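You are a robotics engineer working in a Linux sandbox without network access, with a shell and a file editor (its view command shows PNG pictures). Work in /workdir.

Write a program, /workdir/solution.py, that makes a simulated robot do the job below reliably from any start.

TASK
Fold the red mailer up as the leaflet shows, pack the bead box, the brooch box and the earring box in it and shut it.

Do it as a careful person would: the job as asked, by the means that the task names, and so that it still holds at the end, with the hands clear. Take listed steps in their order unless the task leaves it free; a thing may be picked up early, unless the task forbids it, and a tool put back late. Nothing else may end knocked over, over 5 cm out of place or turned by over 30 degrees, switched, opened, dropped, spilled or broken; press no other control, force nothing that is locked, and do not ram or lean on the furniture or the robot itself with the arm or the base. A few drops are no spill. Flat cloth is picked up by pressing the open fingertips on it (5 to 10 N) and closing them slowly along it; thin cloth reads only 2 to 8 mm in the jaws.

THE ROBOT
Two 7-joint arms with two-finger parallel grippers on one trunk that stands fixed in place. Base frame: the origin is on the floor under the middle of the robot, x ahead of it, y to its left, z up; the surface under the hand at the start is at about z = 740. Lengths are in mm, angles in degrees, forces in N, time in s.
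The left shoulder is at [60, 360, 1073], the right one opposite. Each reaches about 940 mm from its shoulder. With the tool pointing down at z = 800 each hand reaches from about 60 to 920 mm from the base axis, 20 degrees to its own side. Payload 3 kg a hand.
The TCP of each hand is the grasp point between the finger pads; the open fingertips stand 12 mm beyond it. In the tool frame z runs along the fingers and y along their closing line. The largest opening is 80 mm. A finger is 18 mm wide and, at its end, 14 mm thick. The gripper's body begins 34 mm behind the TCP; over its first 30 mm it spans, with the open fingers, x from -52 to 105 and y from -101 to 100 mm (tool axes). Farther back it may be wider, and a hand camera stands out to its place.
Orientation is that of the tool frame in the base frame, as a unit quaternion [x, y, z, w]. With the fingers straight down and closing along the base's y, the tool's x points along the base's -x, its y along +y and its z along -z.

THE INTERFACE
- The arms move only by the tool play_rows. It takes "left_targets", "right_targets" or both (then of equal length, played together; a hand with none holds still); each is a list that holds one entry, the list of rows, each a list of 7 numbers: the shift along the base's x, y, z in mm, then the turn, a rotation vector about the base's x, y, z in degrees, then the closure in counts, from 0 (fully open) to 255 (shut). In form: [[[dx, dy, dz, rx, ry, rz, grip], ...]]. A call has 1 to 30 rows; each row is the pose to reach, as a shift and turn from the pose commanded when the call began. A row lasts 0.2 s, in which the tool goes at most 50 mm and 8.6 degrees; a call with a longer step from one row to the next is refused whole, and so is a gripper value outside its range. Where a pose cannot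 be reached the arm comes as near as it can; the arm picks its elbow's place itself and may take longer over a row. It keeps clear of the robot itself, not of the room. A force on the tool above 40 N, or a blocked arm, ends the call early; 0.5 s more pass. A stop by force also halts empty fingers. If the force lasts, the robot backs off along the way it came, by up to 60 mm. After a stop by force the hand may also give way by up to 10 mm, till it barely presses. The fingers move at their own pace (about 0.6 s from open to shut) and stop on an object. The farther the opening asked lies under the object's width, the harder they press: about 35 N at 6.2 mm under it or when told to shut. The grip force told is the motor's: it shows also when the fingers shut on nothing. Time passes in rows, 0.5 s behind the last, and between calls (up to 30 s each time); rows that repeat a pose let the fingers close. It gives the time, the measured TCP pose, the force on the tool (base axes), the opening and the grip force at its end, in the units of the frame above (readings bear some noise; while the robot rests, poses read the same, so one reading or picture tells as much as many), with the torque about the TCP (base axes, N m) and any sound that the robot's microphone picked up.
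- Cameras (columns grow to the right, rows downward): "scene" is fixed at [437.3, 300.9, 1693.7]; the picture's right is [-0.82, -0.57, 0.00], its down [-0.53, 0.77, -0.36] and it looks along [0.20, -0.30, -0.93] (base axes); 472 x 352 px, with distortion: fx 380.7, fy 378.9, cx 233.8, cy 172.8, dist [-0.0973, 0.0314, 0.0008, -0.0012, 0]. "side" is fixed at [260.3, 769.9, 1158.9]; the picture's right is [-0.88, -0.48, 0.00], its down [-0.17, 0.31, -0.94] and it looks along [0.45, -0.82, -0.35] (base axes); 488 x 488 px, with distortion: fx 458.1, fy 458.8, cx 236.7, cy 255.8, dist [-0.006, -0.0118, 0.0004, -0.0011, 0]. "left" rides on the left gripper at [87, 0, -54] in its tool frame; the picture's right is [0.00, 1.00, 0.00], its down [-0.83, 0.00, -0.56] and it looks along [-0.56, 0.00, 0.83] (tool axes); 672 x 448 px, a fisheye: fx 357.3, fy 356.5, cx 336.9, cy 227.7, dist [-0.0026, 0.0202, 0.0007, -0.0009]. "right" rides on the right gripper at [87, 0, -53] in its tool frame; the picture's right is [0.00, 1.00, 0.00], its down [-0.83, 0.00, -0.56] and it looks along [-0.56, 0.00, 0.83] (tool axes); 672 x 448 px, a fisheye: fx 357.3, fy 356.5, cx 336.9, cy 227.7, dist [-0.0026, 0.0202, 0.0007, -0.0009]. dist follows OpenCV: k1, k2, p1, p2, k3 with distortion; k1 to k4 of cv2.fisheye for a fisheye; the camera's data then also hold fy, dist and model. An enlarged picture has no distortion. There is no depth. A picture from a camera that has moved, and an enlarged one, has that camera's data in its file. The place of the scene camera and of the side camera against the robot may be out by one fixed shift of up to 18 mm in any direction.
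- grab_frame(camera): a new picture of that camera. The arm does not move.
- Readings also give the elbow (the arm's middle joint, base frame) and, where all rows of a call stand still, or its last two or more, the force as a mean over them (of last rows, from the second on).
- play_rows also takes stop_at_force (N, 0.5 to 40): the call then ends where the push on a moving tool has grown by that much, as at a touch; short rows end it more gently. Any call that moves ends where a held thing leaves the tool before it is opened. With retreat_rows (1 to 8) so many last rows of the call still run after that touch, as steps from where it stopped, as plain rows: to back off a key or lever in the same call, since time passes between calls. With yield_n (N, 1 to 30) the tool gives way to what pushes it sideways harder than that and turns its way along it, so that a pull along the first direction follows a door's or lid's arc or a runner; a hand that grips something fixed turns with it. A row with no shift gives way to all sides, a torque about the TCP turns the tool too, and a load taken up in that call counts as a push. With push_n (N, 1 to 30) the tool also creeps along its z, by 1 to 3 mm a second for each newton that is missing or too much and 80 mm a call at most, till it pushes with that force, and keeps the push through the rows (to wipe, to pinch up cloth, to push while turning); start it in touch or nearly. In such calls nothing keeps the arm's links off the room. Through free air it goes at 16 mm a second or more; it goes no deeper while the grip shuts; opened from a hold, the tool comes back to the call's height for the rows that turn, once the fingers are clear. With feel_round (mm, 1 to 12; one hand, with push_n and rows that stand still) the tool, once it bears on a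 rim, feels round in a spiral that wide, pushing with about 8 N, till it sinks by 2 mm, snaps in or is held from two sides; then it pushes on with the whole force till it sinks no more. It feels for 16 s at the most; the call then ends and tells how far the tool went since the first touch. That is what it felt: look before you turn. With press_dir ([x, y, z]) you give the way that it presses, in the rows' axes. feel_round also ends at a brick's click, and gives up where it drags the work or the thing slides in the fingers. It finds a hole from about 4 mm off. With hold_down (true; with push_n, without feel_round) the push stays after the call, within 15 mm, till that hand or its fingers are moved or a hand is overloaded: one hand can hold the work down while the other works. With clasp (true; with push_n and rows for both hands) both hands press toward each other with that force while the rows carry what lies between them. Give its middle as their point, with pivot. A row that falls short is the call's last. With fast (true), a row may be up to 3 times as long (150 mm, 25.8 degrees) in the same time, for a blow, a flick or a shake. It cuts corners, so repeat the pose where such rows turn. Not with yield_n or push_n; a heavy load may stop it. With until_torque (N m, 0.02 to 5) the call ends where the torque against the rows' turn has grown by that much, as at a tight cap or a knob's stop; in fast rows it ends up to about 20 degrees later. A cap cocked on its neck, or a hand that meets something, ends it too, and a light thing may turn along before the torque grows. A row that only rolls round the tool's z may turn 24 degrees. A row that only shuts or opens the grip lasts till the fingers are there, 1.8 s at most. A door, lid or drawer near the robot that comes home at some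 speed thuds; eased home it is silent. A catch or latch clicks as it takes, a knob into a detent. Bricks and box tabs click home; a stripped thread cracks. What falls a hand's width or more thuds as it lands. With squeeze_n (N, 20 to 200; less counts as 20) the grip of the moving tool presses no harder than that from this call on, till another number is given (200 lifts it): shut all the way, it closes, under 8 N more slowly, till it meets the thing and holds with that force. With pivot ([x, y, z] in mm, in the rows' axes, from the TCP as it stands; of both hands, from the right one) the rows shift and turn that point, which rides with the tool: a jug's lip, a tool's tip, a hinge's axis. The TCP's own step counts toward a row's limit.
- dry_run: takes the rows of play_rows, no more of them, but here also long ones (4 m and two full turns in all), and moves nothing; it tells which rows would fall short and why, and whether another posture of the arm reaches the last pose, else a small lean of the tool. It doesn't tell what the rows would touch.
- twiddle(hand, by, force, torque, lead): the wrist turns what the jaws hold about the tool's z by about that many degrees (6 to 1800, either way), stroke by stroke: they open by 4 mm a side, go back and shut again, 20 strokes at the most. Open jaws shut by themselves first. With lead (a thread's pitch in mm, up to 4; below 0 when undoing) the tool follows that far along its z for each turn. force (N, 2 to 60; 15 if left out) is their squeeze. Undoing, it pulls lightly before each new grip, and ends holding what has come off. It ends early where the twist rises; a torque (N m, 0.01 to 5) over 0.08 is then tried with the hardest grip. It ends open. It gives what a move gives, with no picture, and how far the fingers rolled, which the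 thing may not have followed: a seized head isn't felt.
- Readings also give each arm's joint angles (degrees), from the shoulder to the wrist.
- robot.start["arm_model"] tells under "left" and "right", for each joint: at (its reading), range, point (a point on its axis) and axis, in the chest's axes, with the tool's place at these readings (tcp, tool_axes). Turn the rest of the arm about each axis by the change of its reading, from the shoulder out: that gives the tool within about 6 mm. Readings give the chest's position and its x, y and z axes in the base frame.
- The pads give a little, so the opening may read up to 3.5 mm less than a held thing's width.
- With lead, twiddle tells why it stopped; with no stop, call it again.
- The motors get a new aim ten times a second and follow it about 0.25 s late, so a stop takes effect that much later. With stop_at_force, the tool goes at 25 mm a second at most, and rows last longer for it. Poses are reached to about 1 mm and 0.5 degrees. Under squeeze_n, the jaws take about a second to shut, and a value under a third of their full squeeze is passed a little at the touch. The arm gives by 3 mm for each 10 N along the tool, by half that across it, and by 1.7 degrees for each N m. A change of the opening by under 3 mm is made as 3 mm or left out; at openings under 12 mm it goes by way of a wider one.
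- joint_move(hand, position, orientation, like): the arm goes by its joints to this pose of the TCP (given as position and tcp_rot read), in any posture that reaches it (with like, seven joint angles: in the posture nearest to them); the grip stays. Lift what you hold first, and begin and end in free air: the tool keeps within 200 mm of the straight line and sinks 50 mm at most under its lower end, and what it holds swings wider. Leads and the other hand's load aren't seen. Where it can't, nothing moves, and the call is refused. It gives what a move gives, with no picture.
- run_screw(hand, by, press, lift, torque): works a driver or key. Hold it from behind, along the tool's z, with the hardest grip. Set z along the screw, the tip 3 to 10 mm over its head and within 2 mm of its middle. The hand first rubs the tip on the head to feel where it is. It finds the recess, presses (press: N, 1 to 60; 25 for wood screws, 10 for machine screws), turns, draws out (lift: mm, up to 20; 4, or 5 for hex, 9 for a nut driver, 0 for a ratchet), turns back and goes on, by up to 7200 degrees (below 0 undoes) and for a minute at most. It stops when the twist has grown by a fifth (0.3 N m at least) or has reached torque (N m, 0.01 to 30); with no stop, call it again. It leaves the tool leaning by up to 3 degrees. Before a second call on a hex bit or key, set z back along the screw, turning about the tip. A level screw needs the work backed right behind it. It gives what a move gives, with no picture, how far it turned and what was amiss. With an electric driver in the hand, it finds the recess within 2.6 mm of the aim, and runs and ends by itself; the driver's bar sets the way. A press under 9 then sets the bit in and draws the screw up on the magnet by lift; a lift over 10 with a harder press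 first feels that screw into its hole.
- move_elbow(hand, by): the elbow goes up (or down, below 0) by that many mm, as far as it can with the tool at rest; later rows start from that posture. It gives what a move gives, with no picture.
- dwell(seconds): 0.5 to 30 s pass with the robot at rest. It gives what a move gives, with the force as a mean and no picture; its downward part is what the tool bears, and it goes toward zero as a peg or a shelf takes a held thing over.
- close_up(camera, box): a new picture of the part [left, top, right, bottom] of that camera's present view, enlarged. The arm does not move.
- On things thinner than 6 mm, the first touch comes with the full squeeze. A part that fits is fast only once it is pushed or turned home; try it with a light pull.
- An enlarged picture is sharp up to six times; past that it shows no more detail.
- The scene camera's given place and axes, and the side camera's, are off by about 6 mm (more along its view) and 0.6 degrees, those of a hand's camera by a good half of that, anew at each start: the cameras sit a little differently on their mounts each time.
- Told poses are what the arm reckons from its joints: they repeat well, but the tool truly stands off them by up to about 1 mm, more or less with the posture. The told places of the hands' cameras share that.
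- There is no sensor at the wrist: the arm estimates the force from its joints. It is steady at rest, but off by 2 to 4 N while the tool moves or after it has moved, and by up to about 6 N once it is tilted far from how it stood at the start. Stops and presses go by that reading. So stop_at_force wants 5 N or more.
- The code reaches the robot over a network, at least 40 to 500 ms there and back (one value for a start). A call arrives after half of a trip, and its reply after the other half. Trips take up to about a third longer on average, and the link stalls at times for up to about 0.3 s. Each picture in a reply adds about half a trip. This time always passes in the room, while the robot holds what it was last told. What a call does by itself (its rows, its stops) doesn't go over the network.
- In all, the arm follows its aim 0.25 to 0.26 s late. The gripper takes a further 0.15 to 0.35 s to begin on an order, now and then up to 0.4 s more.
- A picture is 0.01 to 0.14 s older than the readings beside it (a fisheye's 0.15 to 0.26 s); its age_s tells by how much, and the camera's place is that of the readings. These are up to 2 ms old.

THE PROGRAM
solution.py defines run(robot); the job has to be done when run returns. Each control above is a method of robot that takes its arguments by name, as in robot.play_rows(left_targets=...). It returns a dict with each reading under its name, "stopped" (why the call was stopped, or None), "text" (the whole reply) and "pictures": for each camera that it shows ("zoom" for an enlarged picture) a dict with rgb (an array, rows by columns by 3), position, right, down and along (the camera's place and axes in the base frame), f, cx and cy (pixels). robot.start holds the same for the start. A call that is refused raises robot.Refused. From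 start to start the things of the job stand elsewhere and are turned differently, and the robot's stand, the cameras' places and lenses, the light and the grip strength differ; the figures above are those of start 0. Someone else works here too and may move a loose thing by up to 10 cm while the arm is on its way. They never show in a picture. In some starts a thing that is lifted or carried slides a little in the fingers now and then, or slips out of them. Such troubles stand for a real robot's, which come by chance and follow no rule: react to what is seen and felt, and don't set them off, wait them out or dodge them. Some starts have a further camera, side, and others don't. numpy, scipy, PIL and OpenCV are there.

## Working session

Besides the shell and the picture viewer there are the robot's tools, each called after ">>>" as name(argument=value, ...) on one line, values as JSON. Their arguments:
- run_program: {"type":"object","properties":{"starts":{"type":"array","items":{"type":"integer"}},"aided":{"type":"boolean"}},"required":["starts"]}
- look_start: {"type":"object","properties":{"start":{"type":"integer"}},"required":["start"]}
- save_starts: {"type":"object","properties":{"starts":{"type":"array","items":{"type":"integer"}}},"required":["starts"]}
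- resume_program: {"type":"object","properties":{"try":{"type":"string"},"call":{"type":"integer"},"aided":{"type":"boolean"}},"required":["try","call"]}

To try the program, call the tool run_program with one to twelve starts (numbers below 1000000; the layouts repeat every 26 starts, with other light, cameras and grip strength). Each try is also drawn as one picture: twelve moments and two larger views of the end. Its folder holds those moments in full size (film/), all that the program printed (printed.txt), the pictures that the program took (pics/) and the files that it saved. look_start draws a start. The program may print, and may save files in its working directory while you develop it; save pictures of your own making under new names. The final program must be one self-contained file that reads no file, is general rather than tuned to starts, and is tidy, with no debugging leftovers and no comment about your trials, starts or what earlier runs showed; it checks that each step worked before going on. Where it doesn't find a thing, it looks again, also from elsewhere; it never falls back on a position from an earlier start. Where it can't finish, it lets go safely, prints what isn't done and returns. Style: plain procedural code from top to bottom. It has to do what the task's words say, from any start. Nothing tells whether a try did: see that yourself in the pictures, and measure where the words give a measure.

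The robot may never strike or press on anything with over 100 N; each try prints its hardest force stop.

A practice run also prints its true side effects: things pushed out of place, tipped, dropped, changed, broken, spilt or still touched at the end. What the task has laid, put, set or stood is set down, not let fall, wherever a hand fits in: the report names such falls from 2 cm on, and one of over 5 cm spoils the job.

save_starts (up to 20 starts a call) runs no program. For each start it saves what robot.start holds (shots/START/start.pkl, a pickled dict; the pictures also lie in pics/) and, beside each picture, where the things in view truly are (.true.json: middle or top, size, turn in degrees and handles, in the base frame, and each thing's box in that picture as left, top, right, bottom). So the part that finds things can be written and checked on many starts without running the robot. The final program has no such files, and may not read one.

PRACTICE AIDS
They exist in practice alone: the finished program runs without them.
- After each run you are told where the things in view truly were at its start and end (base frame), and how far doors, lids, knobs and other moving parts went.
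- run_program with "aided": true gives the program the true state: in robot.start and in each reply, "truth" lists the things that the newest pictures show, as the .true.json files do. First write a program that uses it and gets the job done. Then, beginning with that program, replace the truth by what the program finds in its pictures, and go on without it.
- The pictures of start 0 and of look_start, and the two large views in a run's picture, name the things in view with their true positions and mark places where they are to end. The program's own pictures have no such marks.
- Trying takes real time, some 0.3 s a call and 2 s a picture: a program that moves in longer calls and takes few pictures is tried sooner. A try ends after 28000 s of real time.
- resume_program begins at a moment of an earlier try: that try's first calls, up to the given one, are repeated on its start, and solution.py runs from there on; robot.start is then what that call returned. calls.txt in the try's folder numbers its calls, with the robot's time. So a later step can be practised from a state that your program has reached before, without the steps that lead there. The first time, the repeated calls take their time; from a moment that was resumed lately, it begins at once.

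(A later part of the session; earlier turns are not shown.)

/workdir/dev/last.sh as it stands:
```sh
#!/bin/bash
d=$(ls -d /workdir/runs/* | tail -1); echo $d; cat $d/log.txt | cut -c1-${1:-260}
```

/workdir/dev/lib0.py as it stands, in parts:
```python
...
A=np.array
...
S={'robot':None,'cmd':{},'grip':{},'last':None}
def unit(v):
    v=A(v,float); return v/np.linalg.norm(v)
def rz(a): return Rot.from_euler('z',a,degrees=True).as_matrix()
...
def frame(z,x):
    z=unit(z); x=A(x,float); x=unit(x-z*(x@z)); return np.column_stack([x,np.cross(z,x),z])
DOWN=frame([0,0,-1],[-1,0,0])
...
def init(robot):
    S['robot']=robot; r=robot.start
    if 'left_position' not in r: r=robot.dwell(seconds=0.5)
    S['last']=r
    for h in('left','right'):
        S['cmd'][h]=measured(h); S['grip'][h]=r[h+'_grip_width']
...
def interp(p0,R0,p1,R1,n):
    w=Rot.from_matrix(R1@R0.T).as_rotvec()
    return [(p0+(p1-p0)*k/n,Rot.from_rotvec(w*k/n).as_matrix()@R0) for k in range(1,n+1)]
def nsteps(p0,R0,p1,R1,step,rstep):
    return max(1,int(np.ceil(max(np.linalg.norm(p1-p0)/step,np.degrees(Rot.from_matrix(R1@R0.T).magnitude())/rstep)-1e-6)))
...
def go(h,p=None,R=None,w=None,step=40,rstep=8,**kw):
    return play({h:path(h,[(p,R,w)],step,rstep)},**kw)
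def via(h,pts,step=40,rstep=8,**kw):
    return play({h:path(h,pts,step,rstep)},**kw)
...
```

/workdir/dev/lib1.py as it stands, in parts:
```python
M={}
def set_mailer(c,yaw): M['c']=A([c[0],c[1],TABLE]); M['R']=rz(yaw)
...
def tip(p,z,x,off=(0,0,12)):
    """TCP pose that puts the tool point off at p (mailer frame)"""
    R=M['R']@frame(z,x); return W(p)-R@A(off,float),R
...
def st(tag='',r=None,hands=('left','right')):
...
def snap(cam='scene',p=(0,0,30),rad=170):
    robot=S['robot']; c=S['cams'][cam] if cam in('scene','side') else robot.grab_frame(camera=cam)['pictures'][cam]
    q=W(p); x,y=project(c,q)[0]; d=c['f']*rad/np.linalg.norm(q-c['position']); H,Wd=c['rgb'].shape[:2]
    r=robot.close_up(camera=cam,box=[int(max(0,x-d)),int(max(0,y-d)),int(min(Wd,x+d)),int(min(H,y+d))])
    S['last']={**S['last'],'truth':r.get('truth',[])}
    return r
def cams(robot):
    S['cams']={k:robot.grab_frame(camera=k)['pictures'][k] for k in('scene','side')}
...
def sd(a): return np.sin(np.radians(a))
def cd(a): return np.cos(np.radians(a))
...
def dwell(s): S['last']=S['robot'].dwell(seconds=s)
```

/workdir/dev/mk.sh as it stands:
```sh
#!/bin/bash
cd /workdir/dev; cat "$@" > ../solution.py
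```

```bash
/workdir/dev/last.sh
```

```text
/workdir/runs/013_start9
hold       t13 l:[-174.1, 0.1, 6.1] F[-2.3, -7.0, 17.0] w64 r:[168.6, -42.0, 198.4] F[-2.1, 1.0, -1.0] w0 | M[0, 0, 2] y-87 t0 
push-130.0 t18 r:[-59.5, -130.3, 0.4] F[0.2, -1.4, 1.9] w0 | M[0, 1, 2] y-87 t0 
push-129.0 t19 r:[-60.0, -129.6, 0.7] F[-1.0, -0.5, -0.4] w0 | M[0, 1, 2] y-87 t0 
push-128.0 t20 r:[-60.0, -128.4, 0.8] F[-1.7, -0.2, -0.1] w0 | M[0, 1, 2] y-87 t0 
push-127.0 t21 r:[-60.2, -127.9, 0.7] F[-1.0, -1.6, 1.2] w0 | M[0, 1, 2] y-87 t0 
push-126.0 t22 r:[-59.6, -126.4, 0.5] F[-1.6, -3.0, 4.6] w0 | M[0, 1, 2] y-87 t0 
push-125.0 t22 r:[-59.5, -126.2, 0.5] F[-1.2, -2.1, 0.2] w0 | M[0, 1, 2] y-87 t0 
push-124.0 t23 r:[-59.4, -125.5, 0.6] F[-0.3, -3.4, 0.7] w0 | M[0, 1, 2] y-87 t0 
push-123.0 t24 r:[-59.4, -125.1, 0.6] F[-0.3, -4.0, 0.8] w0 | M[0, 2, 2] y-87 t0 
push-122.0 t25 r:[-59.5, -124.7, 0.7] F[0.5, -5.6, 1.7] w0 | M[0, 2, 2] y-87 t0 
push-121.0 t26 r:[-59.5, -124.4, 0.7] F[0.7, -5.8, 2.1] w0 | M[0, 3, 2] y-87 t0 
push-120.0 t27 r:[-59.8, -123.4, 0.6] F[1.4, -7.4, 3.0] w0 | M[0, 4, 2] y-87 t0 
arc5       t28 r:[-59.3, -122.3, 4.2] F[2.0, -3.5, -1.5] w0 | M[-1, 5, 2] y-87 t0 F=2 Lo=-1 Li=1
arc10      t29 r:[-59.6, -122.1, 9.2] F[0.7, -4.4, -2.6] w0 | M[-1, 5, 6] y-87 t0 F=4 Lo=-4 Lt=1 Li=2
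arc20      t30 r:[-59.4, -118.7, 19.8] F[1.2, -4.6, -3.0] w0 | M[-3, 9, 18] y-86 t4 F=6 Lo=-6 Lt=4 Li=5
arc30      t32 r:[-59.6, -114.5, 28.7] F[2.4, -6.2, -2.9] w0 | M[-4, 15, 29] y-84 t8 F=8 Lo=-5 Lt=6 Li=7
arc40      t33 r:[-59.4, -107.7, 37.6] F[1.3, -6.5, -3.5] w0 | M[-10, 25, 43] y-81 t14 F=10 B=-1 Lo=-4 Lt=8 Li=10
arc50      t35 r:[-59.5, -100.4, 44.9] F[1.6, -5.1, -2.6] w0 | M[-17, 34, 53] y-78 t19 F=11 B=-1 Lo=-2 Lt=10 Li=11
top90      t37 r:[-30.0, -67.3, 51.5] F[-1.9, -0.9, -0.4] w0 | M[-9, 38, 2] y-77 t0 
rest       t40 r:[-29.6, -99.1, 38.7] F[-0.2, 2.3, -0.2] w0 | M[-9, 38, 2] y-77 t0 
top90      t42 r:[-29.5, -66.9, 52.1] F[-1.4, -1.0, -1.7] w0 | M[-9, 38, 2] y-77 t0 
held       t62 r:[-29.7, -67.1, 52.0] F[-1.3, -0.9, -1.7] w0 | M[-9, 38, 2] y-77 t0 
rest       t66 r:[-29.7, -98.6, 39.5] F[0.2, 1.2, -1.1] w0 | M[-9, 38, 2] y-77 t0 
top120     t68 r:[-29.7, -42.4, 45.4] F[-1.8, -1.1, -0.8] w0 | M[-9, 38, 2] y-77 t0 
rest       t72 r:[-29.8, -99.1, 39.2] F[-1.1, 1.0, 0.5] w0 | M[-9, 38, 2] y-77 t0 
top140     t74 r:[-30.0, -28.8, 34.3] F[-1.6, 1.1, 0.8] w0 | M[-9, 38, 2] y-77 t0 
rest       t79 r:[-30.1, -98.9, 39.2] F[-0.4, 0.9, -0.2] w0 | M[-9, 38, 2] y-77 t0 
top160     t82 r:[-29.9, -19.1, 19.8] F[-1.2, -0.1, 0.2] w0 | M[-9, 38, 2] y-77 t0 
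rest       t86 r:[-30.4, -99.0, 39.7] F[-1.9, 1.6, -0.5] w0 | M[-9, 37, 2] y-77 t0 
top170     t90 r:[-30.0, -17.0, 11.7] F[-0.4, -0.8, 1.3] w0 | M[-9, 37, 2] y-77 t0 
rest       t94 r:[-29.5, -98.9, 39.3] F[-0.8, 1.3, 1.3] w0 | M[-9, 37, 2] y-77 t0 
top178     t98 r:[-29.3, -16.3, 4.5] F[-1.3, 0.6, 1.6] w0 | M[-9, 37, 2] y-77 t0 
rest       t103 r:[-30.2, -100.8, 38.2] F[-0.2, 2.0, 1.1] w0 | M[-9, 37, 2] y-77 t0 
top178     t106 r:[-30.0, -16.6, 4.6] F[-2.5, 0.0, 1.3] w0 | M[-9, 37, 2] y-77 t0 
held       t127 r:[-30.3, -15.8, 5.0] F[-2.6, 0.2, 0.9] w0 | M[-9, 37, 2] y-77 t0 
rest       t132 r:[-29.7, -100.5, 37.7] F[-1.2, 1.1, 0.4] w0 | M[-8, 36, 2] y-77 t0 
rev-45     t138 r:[-30.5, -45.3, 45.6] F[-1.0, 1.4, 1.4] w0 | M[-8, 36, 2] y-77 t0 
rest       t141 r:[-30.3, -10.0, 45.6] F[-1.7, -1.0, 0.5] w0 | M[-8, 36, 2] y-77 t0 
rev-55     t143 r:[-30.2, -54.9, 45.0] F[-1.3, 2.5, -0.9] w0 | M[-8, 36, 2] y-77 t0 
rest       t147 r:[-29.5, -10.3, 45.4] F[-1.0, -1.1, -1.0] w0 | M[-8, 36, 2] y-77 t0 
rev-65     t149 r:[-29.7, -65.5, 43.0] F[-1.8, 1.4, 0.1] w0 | M[-8, 36, 2] y-77 t0 
rest       t153 r:[-29.8, -10.7, 45.1] F[-0.9, -1.6, 0.6] w0 | M[-8, 36, 2] y-77 t0 
rev-80     t156 r:[-29.7, -80.3, 37.8] F[-1.3, 2.9, -0.1] w0 | M[-8, 36, 2] y-77 t0 
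rest       t160 r:[-29.7, -10.1, 45.1] F[-2.3, -0.7, -0.4] w0 | M[-8, 36, 2] y-77 t0 
rev-95     t164 r:[-30.2, -95.0, 31.3] F[-0.0, 1.3, -1.4] w0 | M[-8, 36, 2] y-77 t0 
rest       t168 r:[-29.9, -10.6, 45.9] F[-1.2, -2.2, 0.0] w0 | M[-8, 36, 2] y-77 t0 
```

```bash
cd /workdir/dev; cat > e2.py <<'E'
def run(robot):
    init(robot); cams(robot); set_mailer([608,-130],-87); snap()
    for h in('right','left'): go(h,S['cmd'][h][0]+[0,0,120])
    Z,X=[sd(25),0,-cd(25)],[1,0,0]
    go('left',[500,150,950],rz(0)@DOWN,64)
    go('right',[560,-300,950],rz(90)@DOWN,0)
    go('left',*tip([-175,0,130],[0,0,-1],X),64)
    go('left',*tip([-175,0,12],Z,X))
    go('left',*tip([-175,0,-3],Z,X),step=1.5); st('hold')
    D=[0,0,-1]; u=-50
    def at(a,r=54):
        off=(0,14*np.sign((M['R']@frame(D,X))[:,1]@M['R'][:,1]),12) if a<=180 else None
        return tip([u,-51.5-r*cd(a)-1.3*sd(a),1.3+r*sd(a)-1.3*cd(a)],D,X,off)
    go('right',*tip([u,-130,100],D,X)); go('right',*at(40))
    for top,hold in ((105,0),(105,20),(120,0),(140,0),(160,0),(170,0),(178,0),(178,20)):
        via('right',[at(a) for a in np.arange(50,top,10)]+[at(top)],step=10); st(f'top{top}',hands=['right'])
        if hold: dwell(hold); st('held',hands=['right'])
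        via('right',[at(a) for a in np.arange(top,40,-10)],step=10); dwell(1); st(f'rest',hands=['right'])
    snap('side')
    # reverse
    go('right',*tip([u,-110,90],D,X)); go('right',*tip([u,-10,90],D,X)); go('right',*tip([u,-10,45],D,X))
    for v in (-45,-55,-65,-80):
        go('right',*tip([u,v,min(45,45-(-v-60)*0.4)],D,X),step=6); st(f'rev{v}',hands=['right'])
        go('right',*tip([u,-10,45],D,X),step=10); dwell(1); st('rest',hands=['right'])
E
./mk.sh lib0.py lib1.py e2.py; python3 -c "import mujoco; print(mujoco.__version__)"
```

```text
3.10.0
```

>>> resume_program(try="012_start9", call=58, aided=true)

```text
start 9: the program ran to its end; ended at 249 s after 54 calls; force stops 3, the hardest at 45 N; side effects: order box front is still touched; order box left inner is still touched; picture: runs/014_start9/film.png
truly, at the start (base frame, mm): red mailer middle [593.0, -130.0, 741.0], turned -87.0 degrees; bead box middle [564.0, 173.0, 754.0], turned 173.0 degrees; red mailer inside top [597.0, -130.0, 743.0], turned -87.0 degrees; brooch box middle [580.0, 250.0, 754.0], turned 168.0 degrees; earring box middle [596.0, 326.0, 754.0], turned 164.0 degrees; red mailer right back ear middle [680.0, -234.0, 741.0], turned to 0.0 degrees (shut 90.0, open 0.0); red mailer right outer wall middle [599.0, -250.0, 741.0], turned to -0.0 degrees (shut 90.0, open 0.0); red mailer back wall middle [677.0, -126.0, 741.0], turned to -0.0 degrees (shut 90.0, open 0.0); red mailer right wall top middle [601.0, -285.0, 741.0], turned to -0.0 degrees (shut 90.0, open 0.0); red mailer right inner wall middle [603.0, -319.0, 741.0], turned to -0.0 degrees (shut 90.0, open 0.0); red mailer right lid wing middle [762.0, -222.0, 741.0], turned to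 0.0 degrees (shut 90.0, open 0.0); red mailer right front ear middle [517.0, -242.0, 741.0], turned to -0.0 degrees (shut 90.0, open 0.0); red mailer lid middle [758.0, -122.0, 741.0], turned to -0.0 degrees (shut 90.0, open 0.0); red mailer front wall middle [511.0, -134.0, 741.0], turned to 0.0 degrees (shut 90.0, open 0.0); red mailer left back ear middle [670.0, -19.0, 741.0], turned to 0.0 degrees (shut 90.0, open 0.0); red mailer left outer wall middle [588.0, -10.0, 741.0], turned to -0.0 degrees (shut 90.0, open 0.0)
truly, at the end (base frame, mm): red mailer middle [684.0, -110.0, 741.0], turned -74.0 degrees; bead box middle [564.0, 173.0, 754.0], turned 173.0 degrees; red mailer inside top [688.0, -109.0, 743.0], turned -74.0 degrees; brooch box middle [580.0, 250.0, 754.0], turned 168.0 degrees; earring box middle [596.0, 326.0, 754.0], turned 164.0 degrees; red mailer left inner wall middle [632.0, 71.0, 741.0], turned to 0.0 degrees (shut 90.0, open 0.0); red mailer left wall top middle [641.0, 38.0, 742.0], turned to -0.1 degrees (shut 90.0, open 0.0); red mailer front wall middle [631.0, -126.0, 772.0], turned to 82.5 degrees (shut 90.0, open 0.0); red mailer left front ear middle [600.0, -23.0, 771.0], turned to -2.5 degrees (shut 90.0, open 0.0); red mailer left outer wall middle [651.0, 5.0, 742.0], turned to 0.0 degrees (shut 90.0, open 0.0); red mailer left back ear middle [732.0, 16.0, 742.0], turned to 0.3 degrees (shut 90.0, open 0.0); red mailer right front ear middle [660.0, -229.0, 771.0], turned to -2.5 degrees (shut 90.0, open 0.0); red mailer back wall middle [764.0, -87.0, 742.0], turned to 0.0 degrees (shut 90.0, open 0.0); red mailer right outer wall middle [718.0, -225.0, 741.0], turned to 0.0 degrees (shut 90.0, open 0.0); narrow plywood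 board middle [580.0, 250.0, 743.0], turned 168.0 degrees; red mailer left lid wing middle [814.0, 32.0, 742.0], turned to 0.0 degrees (shut 90.0, open 0.0)
truly, parts that move: red mailer right back ear turns from 90 (shut) to 0 (open) degrees: 0 at the start, 0 to 0.2 on the way, 0.2 at the end; red mailer right outer wall turns from 90 (shut) to 0 (open) degrees: -0 at the start, -0 to 0.4 on the way, 0 at the end; red mailer back wall turns from 90 (shut) to 0 (open) degrees: -0 at the start, -0.1 to 4.7 on the way, 0 at the end; red mailer right wall top turns from 90 (shut) to 0 (open) degrees: -0 at the start, -0 to -0 on the way, -0 at the end; red mailer right inner wall turns from 90 (shut) to 0 (open) degrees: -0 at the start, -0 to -0 on the way, -0 at the end; red mailer right lid wing turns from 90 (shut) to 0 (open) degrees: 0 at the start, 0 to 0 on the way, 0 at the end; red mailer right front ear turns from 90 (shut) to 0 (open) degrees: -0 at the start, -11.7 to -0 on the way, -2.5 at the end; red mailer lid turns from 90 (shut) to 0 (open) degrees: -0 at the start, -0 to 0.1 on the way, -0 at the end
```

```bash
/workdir/dev/last.sh
```

```text
/workdir/runs/014_start9
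hold       t116 l:[-174.4, -0.6, 6.4] F[-2.8, -7.3, 20.2] w64 r:[167.6, -64.3, 190.3] F[-1.1, 0.9, 0.8] w0 | M[0, -3, 2] y-87 t0 F=55
top105     t122 r:[-49.1, -59.3, 46.8] F[-0.1, -2.6, 1.9] w0 | M[1, -2, 1] y-87 t0 F=101
rest       t126 r:[-48.8, -111.3, 30.5] F[-1.7, 1.5, 1.0] w0 | M[1, -2, 2] y-87 t0 F=56
top105     t128 r:[-49.4, -59.3, 46.9] F[-3.2, -3.0, 2.6] w0 | M[1, -2, 1] y-87 t0 F=101
held       t149 r:[-49.1, -59.5, 46.6] F[-2.8, -2.8, 2.0] w0 | M[1, -1, 1] y-87 t0 F=100
rest       t152 r:[-49.0, -111.2, 30.6] F[-0.6, 0.9, 0.2] w0 | M[1, -1, 2] y-87 t0 F=57
top120     t155 r:[-49.5, -46.2, 42.4] F[-2.4, -3.3, 2.4] w0 | M[1, -1, 1] y-87 t0 F=118
rest       t159 r:[-49.5, -107.7, 34.3] F[-0.6, 2.1, 0.9] w0 | M[1, -1, 2] y-87 t0 F=61
top140     t161 r:[-49.3, -32.3, 32.0] F[0.0, -7.1, 10.3] w0 | M[1, -1, 1] y-87 t0 F=138 Lfe=-3 Rfe=-3
rest       t166 r:[-49.1, -107.7, 33.9] F[-0.2, 1.4, -0.7] w0 | M[1, -1, 2] y-87 t0 F=71 Lfe=-1 Rfe=-1
top160     t169 r:[-50.0, -21.4, 26.6] F[2.1, -14.6, 30.0] w0 | M[-1, 9, 1] y-84 t0 F=143 Lfe=-9 Rfe=-9
rest       t174 r:[-48.6, -107.7, 34.1] F[-1.3, 1.2, 0.1] w0 | M[-1, 9, 2] y-84 t0 F=77 Lfe=-3 Rfe=-3
  ! 177.0 stopped in row 13 (right hand): the force on the tool passed its limit at 45 N (the readings are from after the stop); the commanded pose is now the measured one
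top170     t177 r:[-50.9, -19.0, 26.6] F[-2.1, -2.7, 10.5] w9 | M[-3, 26, 1] y-82 t0 F=140 Lfe=-7 Rfe=-7
rest       t182 r:[-49.0, -102.4, 36.9] F[-1.5, 1.5, 0.9] w0 | M[-5, 35, 2] y-79 t0 F=80 Lfe=-3 Rfe=-3
  ! 186.4 stopped in row 14 (right hand): the force on the tool passed its limit at 42 N (the readings are from after the stop); the commanded pose is now the measured one
top178     t186 r:[-51.4, -9.9, 21.7] F[-2.5, -0.6, 4.8] w0 | M[-10, 46, 1] y-76 t0 F=136 Lfe=-3 Rfe=-3
rest       t192 r:[-48.8, -103.8, 39.6] F[-1.5, 1.2, 0.4] w0 | M[-11, 50, 2] y-75 t0 F=80 Lfe=-3 Rfe=-3
top178     t195 r:[-50.8, -9.6, 13.2] F[-0.4, -3.1, 21.9] w0 | M[-11, 50, 1] y-75 t0 F=139 Lfe=-5 Rfe=-5
held       t216 r:[-50.8, -10.4, 11.8] F[-1.0, -3.9, 19.0] w0 | M[-11, 51, 1] y-75 t0 F=142 Lfe=-12 Rfe=-12
rest       t221 r:[-49.0, -103.6, 39.3] F[-1.8, 1.5, 0.9] w0 | M[-13, 55, 2] y-73 t0 F=83 Lfe=-3 Rfe=-3
  ! off right 19.9
  ! 226.4 stopped in row 2 (right hand): the force on the tool passed its limit at 43 N (the readings are from after the stop); the commanded pose is now the measured one
rev-45     t226 r:[-51.4, -4.8, 64.4] F[-1.6, 0.9, 1.7] w0 | M[-13, 55, 2] y-73 t0 F=84 Lfe=-3 Rfe=-3
  ! off right 13.9
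rest       t229 r:[-50.6, -8.1, 58.4] F[2.2, -1.8, 28.7] w1 | M[-13, 55, 2] y-73 t0 F=81 Lfe=-3 Rfe=-3
  ! off right 14.5
rev-55     t232 r:[-49.3, -57.6, 30.7] F[-1.0, 2.4, 2.3] w0 | M[-19, 65, 1] y-75 t0 F=26 Lfe=-2 Rfe=-2
rest       t235 r:[-50.2, -9.8, 45.4] F[0.2, -0.6, -0.9] w0 | M[-20, 74, 1] y-73 t0 F=47 Lfe=-2 Rfe=-2
rev-65     t238 r:[-49.6, -65.2, 43.2] F[-0.7, 2.3, -0.6] w0 | M[-18, 62, 2] y-75 t0 F=52 Lfe=-2 Rfe=-2
rest       t241 r:[-49.9, -9.6, 46.6] F[-2.0, -1.9, 3.7] w0 | M[-17, 75, 1] y-74 t0 F=83 Lfe=-2 Rfe=-2
rev-80     t244 r:[-50.0, -80.0, 36.8] F[-2.2, 0.5, -0.5] w0 | M[-17, 75, 1] y-74 t0 F=70 Lfe=-2 Rfe=-2
rest       t248 r:[-49.8, -9.8, 46.4] F[-3.2, -2.3, 2.6] w0 | M[-16, 77, 1] y-74 t0 F=82 Lfe=-2 Rfe=-2
```

```bash
cd /workdir/dev; cat > kin.py <<'E'
from lib0 import *
_S=pickle.load(open('/workdir/shots/0/start.pkl','rb')); AM=_S['arm_model']; CH=A([0,0,1073.])
def _rod(a,t):
    K=A([[0,-a[2],a[1]],[a[2],0,-a[0]],[-a[1],a[0],0]]); return np.eye(3)+np.sin(t)*K+(1-np.cos(t))*K@K
def fk(h,q):
    m=AM[h]; R=np.eye(3); t=CH.copy(); pts=[];ax=[]
    for i in range(7):
        a=unit(m['axis'][i]); p=A(m['point'][i]); pts.append(R@p+t); ax.append(R@a)
        Ri=_rod(a,np.radians(q[i]-m['at'][i])); t=t+R@(p-Ri@p); R=R@Ri
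    return R@A(m['tcp'])+t,R@A(m['tool_axes']).T,A(pts),A(ax)
def ik(h,p,R,q0=None,it=60):
    m=AM[h]; lim=A(m['range']); q=A(m['at'] if q0 is None else q0,float).copy(); mid=lim.mean(1); half=(lim[:,1]-lim[:,0])/2
    for k in range(it):
        p1,R1,pts,ax=fk(h,q)
        e=np.r_[(p-p1)/300,Rot.from_matrix(R@R1.T).as_rotvec()]
        J=np.vstack([np.cross(ax,p1-pts).T/300,ax.T])
        n=np.linalg.norm(e); e=e*min(1,0.3/(n+1e-9))
        Ji=J.T@np.linalg.inv(J@J.T+1e-3*np.eye(6))
        s=(q-mid)/half; g=-0.15*s**7-0.01*s*A([1,0,1,0,1,0,0])
        dq=Ji@e+(np.eye(7)-Ji@J)@g*(k<it-8)
        q=np.clip(q+np.degrees(dq),lim[:,0]+2,lim[:,1]-2)
        if n<1e-3 and k>6: break
    p1,R1,pts,ax=fk(h,q)
    return q,np.linalg.norm(p-p1),np.degrees(Rot.from_matrix(R@R1.T).magnitude()),pts
def reach(h,p,R,q0=None,turn=None):
    """follow a straight path from q0"""
    q=A(AM[h]['at'] if q0 is None else q0,float); p0,R0,_,_=fk(h,q)
    for pp,RR in interp(p0,R0,p,R,nsteps(p0,R0,p,R,80,20)): q,e,er,pts=ik(h,pp,RR,q,12)
    return ik(h,p,R,q)
def show(tag,h,p,R,q0=None):
    q,e,er,pts=reach(h,p,R,q0)
    print(f"{tag:22s}{h[0]} q{np.round(q).astype(int).tolist()} err {e:.0f}/{er:.0f} elbow{np.round(pts[3]).astype(int).tolist()} wrist{np.round(pts[5]).astype(int).tolist()}")
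    return q
if __name__=='__main__':
    p,R,pts,ax=fk('right',[-1.6,63.7,30.4,72.3,-15.6,85.0,-154.3]); print(p,Rot.from_matrix(R).as_quat(),pts[3])
    show('t','right',p,R,[10,20,4,110,0,56,-100])
    def pose(pos,az,tilt,cam_up=True):
        d=A([np.cos(np.radians(az)),np.sin(np.radians(az)),0]); z=d*np.sin(np.radians(tilt))+A([0,0,-np.cos(np.radians(tilt))])
        return A(pos,float),frame(z,(d+[0,0,1e-3]) if cam_up else -d)
    for pos in([520,-200,790],[620,-250,790]):
      for az in(0,45,90,135,180,-45,-90):
        q=None
        # turn first while upright
        for a in np.linspace(180,az if az<=180 else az,6): q=reach('right',*pose(pos,a,1),q)[0]
        for t in (45,70): q=show(f'{pos[0]} az{az} t{t} camup','right',*pose(pos,az,t),q)
    for pos in([520,-100,790],[620,-170,790]):
      for az in(0,-45,-90,-135):
        q=None
        for a in np.linspace(-180,az,6): q=reach('left',*pose(pos,a,1),q)[0]
        for t in (20,45,70): q=show(f'{pos[0]} az{az} t{t} camup','left',*pose(pos,az,t),q)
E
python3 kin.py
```

```text
[ 624.98481344 -126.98167169  758.81139692] [ 0.94962786  0.02230971 -0.31253161  0.00576198] [ 375.90444369 -327.00285305 1149.24027348]
t                     r q[7, 60, 18, 73, -5, 84, -160] err 0/0 elbow[368, -298, 1161] wrist[683, -155, 974]
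520 az0 t45 camup     r q[102, 64, -60, 136, 157, 21, 96] err 0/0 elbow[66, -49, 1174] wrist[367, -113, 930]
520 az0 t70 camup     r q[130, 97, -55, 136, 162, 20, 117] err 65/20 elbow[-85, -80, 988] wrist[274, -93, 830]
520 az45 t45 camup    r q[53, 27, -34, 141, 136, 39, 31] err 0/0 elbow[218, -225, 1325] wrist[422, -234, 990]
520 az45 t70 camup    r q[38, 30, -26, 148, 146, 73, 14] err 0/0 elbow[259, -251, 1308] wrist[388, -302, 941]
520 az90 t45 camup    r q[-3, 26, 13, 134, 75, 41, 30] err 0/0 elbow[273, -354, 1321] wrist[476, -293, 990]
520 az90 t70 camup    r q[-15, 36, 14, 129, 79, 64, 18] err 0/0 elbow[306, -403, 1283] wrist[493, -366, 939]
520 az135 t45 camup   r q[-5, 35, 13, 118, 31, 62, 30] err 0/0 elbow[306, -362, 1288] wrist[554, -296, 990]
520 az135 t70 camup   r q[-12, 49, 15, 103, 35, 86, 28] err 0/0 elbow[348, -398, 1222] wrist[610, -347, 934]
520 az180 t45 camup   r q[6, 41, 10, 103, 5, 80, 13] err 0/0 elbow[327, -317, 1256] wrist[606, -220, 997]
520 az180 t70 camup   r q[6, 60, 10, 76, 8, 112, 15] err 0/0 elbow[372, -314, 1159] wrist[685, -222, 941]
520 az-45 t45 camup   r q[121, 97, -65, 136, 86, 41, 117] err 6/104 elbow[-34, -56, 1000] wrist[340, -102, 891]
520 az-45 t70 camup   r q[162, 97, -38, 145, 82, 28, 117] err 230/144 elbow[-215, -217, 970] wrist[117, -139, 775]
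520 az-90 t45 camup   r q[120, 97, -78, 125, 74, 75, 117] err 97/149 elbow[-24, -49, 1018] wrist[364, -15, 963]
520 az-90 t70 camup   r q[148, 97, -67, 128, 58, 72, 117] err 259/171 elbow[-164, -133, 1003] wrist[164, 49, 886]
620 az0 t45 camup     r q[81, 63, -58, 124, 150, 24, 90] err 0/0 elbow[175, -72, 1175] wrist[473, -162, 936]
620 az0 t70 camup     r q[105, 97, -64, 127, 162, 30, 103] err 39/21 elbow[53, -42, 998] wrist[407, -139, 861]
620 az45 t45 camup    r q[31, 32, -22, 126, 120, 37, 38] err 0/0 elbow[277, -266, 1299] wrist[513, -280, 985]
620 az45 t70 camup    r q[18, 35, -16, 131, 134, 66, 18] err 0/0 elbow[302, -306, 1285] wrist[483, -348, 939]
620 az90 t45 camup    r q[-6, 36, 8, 117, 61, 47, 40] err 0/0 elbow[310, -376, 1283] wrist[564, -349, 984]
620 az90 t70 camup    r q[-18, 45, 13, 110, 68, 68, 29] err 0/0 elbow[332, -430, 1240] wrist[577, -418, 933]
620 az135 t45 camup   r q[-5, 46, 8, 94, 26, 75, 32] err 0/0 elbow[345, -375, 1231] wrist[653, -349, 989]
620 az135 t70 camup   r q[-12, 63, 12, 73, 32, 101, 33] err 0/0 elbow[376, -408, 1143] wrist[706, -404, 930]
620 az180 t45 camup   r q[6, 55, 4, 75, 3, 94, 9] err 0/0 elbow[365, -324, 1185] wrist[705, -263, 998]
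620 az180 t70 camup   r q[7, 97, 10, 8, 2, 148, 13] err 44/4 elbow[360, -311, 954] wrist[750, -271, 934]
620 az-45 t45 camup   r q[99, 97, -68, 123, 86, 34, 117] err 0/94 elbow[86, -42, 1004] wrist[446, -142, 883]
620 az-45 t70 camup   r q[120, 97, -56, 128, 85, 8, 117] err 167/110 elbow[-34, -59, 989] wrist[317, -78, 815]
620 az-90 t45 camup   r q[101, 97, -83, 114, 72, 66, 117] err 114/142 elbow[79, -38, 1024] wrist[469, -44, 984]
620 az-90 t70 camup   r q[135, 97, -69, 125, 60, 60, 117] err 291/163 elbow[-106, -87, 1005] wrist[250, 38, 896]
520 az0 t20 camup     l q[112, 84, -72, 106, 86, 51, 117] err 0/71 elbow[16, 36, 1080] wrist[367, -87, 955]
520 az0 t45 camup     l q[119, 91, -66, 110, 88, 24, 117] err 1/79 elbow[-25, 47, 1033] wrist[314, -75, 876]
520 az0 t70 camup     l q[106, 94, -61, 80, 162, -25, 117] err 1/1 elbow[44, 40, 1010] wrist[312, -178, 823]
520 az-45 t20 camup   l q[99, 61, -55, 109, 88, 36, 117] err 0/11 elbow[81, 54, 1185] wrist[385, -64, 966]
520 az-45 t45 camup   l q[94, 55, -46, 109, 142, 22, 73] err 0/0 elbow[99, 64, 1206] wrist[370, -69, 954]
520 az-45 t70 camup   l q[38, 39, 6, 119, 162, 48, -4] err 29/17 elbow[260, 190, 1267] wrist[406, 24, 942]
520 az-90 t20 camup   l q[66, 42, -22, 108, 62, 31, 87] err 0/0 elbow[198, 128, 1257] wrist[432, -34, 986]
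520 az-90 t45 camup   l q[44, 39, -3, 110, 95, 33, 47] err 0/0 elbow[251, 178, 1265] wrist[456, 4, 979]
520 az-90 t70 camup   l q[30, 43, 5, 111, 112, 55, 24] err 0/0 elbow[296, 217, 1247] wrist[485, 67, 937]
520 az-135 t20 camup  l q[35, 42, 8, 101, 23, 41, 68] err 0/0 elbow[279, 196, 1251] wrist[490, -15, 996]
520 az-135 t45 camup  l q[19, 49, 19, 94, 37, 55, 52] err 0/0 elbow[326, 238, 1219] wrist[547, 25, 975]
520 az-135 t70 camup  l q[10, 62, 26, 84, 45, 72, 45] err 0/0 elbow[363, 271, 1157] wrist[599, 66, 919]
620 az0 t20 camup     l q[91, 92, -77, 75, 82, 58, 117] err 0/82 elbow[135, 44, 1042] wrist[471, -141, 956]
620 az0 t45 camup     l q[101, 97, -78, 83, 83, 32, 117] err 58/86 elbow[78, 39, 1017] wrist[412, -146, 923]
620 az0 t70 camup     l q[107, 97, -86, 92, 80, 14, 117] err 228/84 elbow[45, 37, 1029] wrist[395, -139, 995]
620 az-45 t20 camup   l q[86, 79, -63, 79, 87, 50, 117] err 0/24 elbow[153, 48, 1095] wrist[485, -113, 961]
620 az-45 t45 camup   l q[76, 65, -36, 82, 117, 15, 95] err 0/0 elbow[183, 66, 1145] wrist[451, -125, 931]
620 az-45 t70 camup   l q[45, 54, -2, 88, 162, 32, 4] err 9/15 elbow[276, 147, 1193] wrist[499, -57, 943]
620 az-90 t20 camup   l q[64, 62, -32, 75, 61, 47, 98] err 0/0 elbow[237, 99, 1158] wrist[533, -88, 980]
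620 az-90 t45 camup   l q[49, 56, -12, 82, 84, 40, 67] err 0/0 elbow[274, 139, 1182] wrist[539, -48, 961]
620 az-90 t70 camup   l q[33, 58, 3, 83, 103, 51, 40] err 0/0 elbow[319, 186, 1170] wrist[564, 1, 924]
620 az-135 t20 camup  l q[36, 65, 6, 57, 17, 61, 75] err 0/0 elbow[315, 163, 1129] wrist[595, -75, 992]
620 az-135 t45 camup  l q[27, 77, 16, 41, 29, 75, 66] err 0/0 elbow[339, 191, 1065] wrist[649, -27, 961]
620 az-135 t70 camup  l q[18, 96, 58, 25, 6, 90, 69] err 38/3 elbow[333, 198, 996] wrist[668, 13, 910]
```

```bash
cd /workdir; ls; ls dev runs; cat dev/lib0.py; cat dev/lib1.py
```

```text
dev
pics
runs
shots
solution.py
start0
v
dev:
e1.py
e2.py
kin.py
last.sh
lib0.py
lib1.py
mk.sh
t.py
t2.py
t3.py

runs:
003_start2
004_start9
005_start9
006_start9
007_start9
008_start9
009_start9
010_start9
011_start9
012_start9
013_start9
014_start9
import numpy as np, cv2, json, pickle
from scipy.spatial.transform import Rotation as Rot
A=np.array
def log(*a):
    with open('log.txt','a') as f: print(*a,file=f)
TABLE=740.0
S={'robot':None,'cmd':{},'grip':{},'last':None}
def unit(v):
    v=A(v,float); return v/np.linalg.norm(v)
def rz(a): return Rot.from_euler('z',a,degrees=True).as_matrix()
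def rv(axis,a): return Rot.from_rotvec(unit(axis)*np.radians(a)).as_matrix()
def frame(z,x):
    z=unit(z); x=A(x,float); x=unit(x-z*(x@z)); return np.column_stack([x,np.cross(z,x),z])
DOWN=frame([0,0,-1],[-1,0,0])
def measured(h,r=None):
    r=r or S['last']
    return A(r[h+'_position'],float),Rot.from_quat(r[h+'_tcp_rot']).as_matrix()
def init(robot):
    S['robot']=robot; r=robot.start
    if 'left_position' not in r: r=robot.dwell(seconds=0.5)
    S['last']=r
    for h in('left','right'):
        S['cmd'][h]=measured(h); S['grip'][h]=r[h+'_grip_width']
def counts(w): return float(np.clip(round(255*(1-w/80.0)),0,255))
def interp(p0,R0,p1,R1,n):
    w=Rot.from_matrix(R1@R0.T).as_rotvec()
    return [(p0+(p1-p0)*k/n,Rot.from_rotvec(w*k/n).as_matrix()@R0) for k in range(1,n+1)]
def nsteps(p0,R0,p1,R1,step,rstep):
    return max(1,int(np.ceil(max(np.linalg.norm(p1-p0)/step,np.degrees(Rot.from_matrix(R1@R0.T).magnitude())/rstep)-1e-6)))
def play(paths,**kw):
    """paths: hand -> list of (p,R,width)"""
    n=max(len(v) for v in paths.values())
    paths={h:v+[v[-1]]*(n-len(v)) for h,v in paths.items()}
    for i in range(0,n,30):
        args={}
        for h,v in paths.items():
            p0,R0=S['cmd'][h]
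            args[h+'_targets']=[[[*map(float,p-p0),*map(float,np.degrees(Rot.from_matrix(R@R0.T).as_rotvec())),counts(w)] for p,R,w in v[i:i+30]]]
        r=S['robot'].play_rows(**args,**kw); S['last']=r
        for h,v in paths.items():
            p,R,w=v[i:i+30][-1]; S['cmd'][h]=(p,R); S['grip'][h]=w
        extra=[l for l in r['text'].split('\n') if not l.startswith(('clock','left_','right_','chest','left joints','right joints','stops so far'))]
        if extra and 'as much as was asked' not in extra[0]: log('  !',r['clock'],' '.join(extra)[:260])
        for h in paths:
            e=np.linalg.norm(measured(h)[0]-S['cmd'][h][0])
            if e>12 and not r['stopped']: log('  ! off',h,round(e,1)); S['cmd'][h]=measured(h)
        if r['stopped'] or 'push_n' in kw or 'yield_n' in kw:
            for h in paths: S['cmd'][h]=measured(h)
            if r['stopped']: break
    return r
def path(h,pts,step=40,rstep=8):
    p0,R0=S['cmd'][h]; w=S['grip'][h]; out=[]
    for q in pts:
        p1=p0 if q[0] is None else A(q[0],float)
        R1=R0 if len(q)<2 or q[1] is None else q[1]
        if len(q)>2 and q[2] is not None: w=q[2]
        out+=[(p,R,w) for p,R in interp(p0,R0,p1,R1,nsteps(p0,R0,p1,R1,step,rstep))]
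        p0,R0=p1,R1
    return out
def go(h,p=None,R=None,w=None,step=40,rstep=8,**kw):
    return play({h:path(h,[(p,R,w)],step,rstep)},**kw)
def via(h,pts,step=40,rstep=8,**kw):
    return play({h:path(h,pts,step,rstep)},**kw)
def project(c,P):
    d=A(P,float).reshape(-1,3)-c['position']
    x,y,z=d@c['right'],d@c['down'],d@c['along']
    m=c.get('model')
    if m=='fisheye':
        r=np.hypot(x,y)+1e-9; t=np.arctan2(r,z); k=c['dist']
        s=t*(1+k[0]*t**2+k[1]*t**4+k[2]*t**6+k[3]*t**8)/r
        u,v=x*s,y*s
    else:
        u,v=x/z,y/z
        if m=='radial':
            k=c['dist']; r2=np.minimum(u*u+v*v,2); s=1+k[0]*r2+k[1]*r2**2+k[4]*r2**3
            u,v=u*s+2*k[2]*u*v+k[3]*(r2+2*u*u),v*s+k[2]*(r2+2*v*v)+2*k[3]*u*v
    return np.column_stack([c['f']*u+c['cx'],c.get('fy',c['f'])*v+c['cy']])
def truth(r=None):
    return {t['name'].replace('red mailer ',''):t for t in (r or S['last']).get('truth',[])}
def save(name,obj): pickle.dump(obj,open(name+'.pkl','wb'))
M={}
def set_mailer(c,yaw): M['c']=A([c[0],c[1],TABLE]); M['R']=rz(yaw)
def mailer_truth(r=None):
    m=truth(r)['red mailer']; set_mailer(m['centre'],m['yaw'])
def W(p): return M['c']+M['R']@A(p,float)
def Minv(p): return M['R'].T@(A(p,float)-M['c'])
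def tip(p,z,x,off=(0,0,12)):
    """TCP pose that puts the tool point off at p (mailer frame)"""
    R=M['R']@frame(z,x); return W(p)-R@A(off,float),R
SH={'front wall':'F','back wall':'B','lid':'lid','tuck flap':'tuck'}
for s,S_ in(('left','L'),('right','R')):
    for n,k in(('front ear','fe'),('back ear','be'),('outer wall','o'),('wall top','t'),('inner wall','i'),('lid wing','w')): SH[s+' '+n]=S_+k
def st(tag='',r=None,hands=('left','right')):
    r=r or S['last']; T=truth(r); o=f"{tag:10s} t{r['clock']:.0f} "
    for h in hands:
        p,R=measured(h,r)
        o+=f"{h[0]}:{np.round(Minv(p+R[:,2]*12),1).tolist()} F{np.round(M['R'].T@A(r[h+'_ft_force']),1).tolist()} w{r[h+'_grip_width']:.0f} "
    if 'red mailer' in T:
        m=T['red mailer']; o+=f"| M{np.round(Minv(m['centre']),0).astype(int).tolist()} y{m['yaw']:.0f} t{m['tilt']} "
    o+=' '.join(f"{k}={T[n]['now']:.0f}" for n,k in SH.items() if n in T and abs(T[n]['now'])>0.6)
    log(o)
def snap(cam='scene',p=(0,0,30),rad=170):
    robot=S['robot']; c=S['cams'][cam] if cam in('scene','side') else robot.grab_frame(camera=cam)['pictures'][cam]
    q=W(p); x,y=project(c,q)[0]; d=c['f']*rad/np.linalg.norm(q-c['position']); H,Wd=c['rgb'].shape[:2]
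    r=robot.close_up(camera=cam,box=[int(max(0,x-d)),int(max(0,y-d)),int(min(Wd,x+d)),int(min(H,y+d))])
    S['last']={**S['last'],'truth':r.get('truth',[])}
    return r
def cams(robot):
    S['cams']={k:robot.grab_frame(camera=k)['pictures'][k] for k in('scene','side')}
def touch(h,d,f=6,step=3):
    p,R=S['cmd'][h]
    return go(h,p+A(d,float),step=step,stop_at_force=f)
def press(h,n=12,rows=6):
    p,R=S['cmd'][h]
    return play({h:[(p,R,S['grip'][h])]*rows},push_n=n,hold_down=True)
def sd(a): return np.sin(np.radians(a))
def cd(a): return np.cos(np.radians(a))
def Fm(h): return M['R'].T@A(S['last'][h+'_ft_force'])
def ang(k):
    T=truth()
    for n,kk in SH.items():
        if kk==k and n in T: return T[n]['now']
def dwell(s): S['last']=S['robot'].dwell(seconds=s)
```

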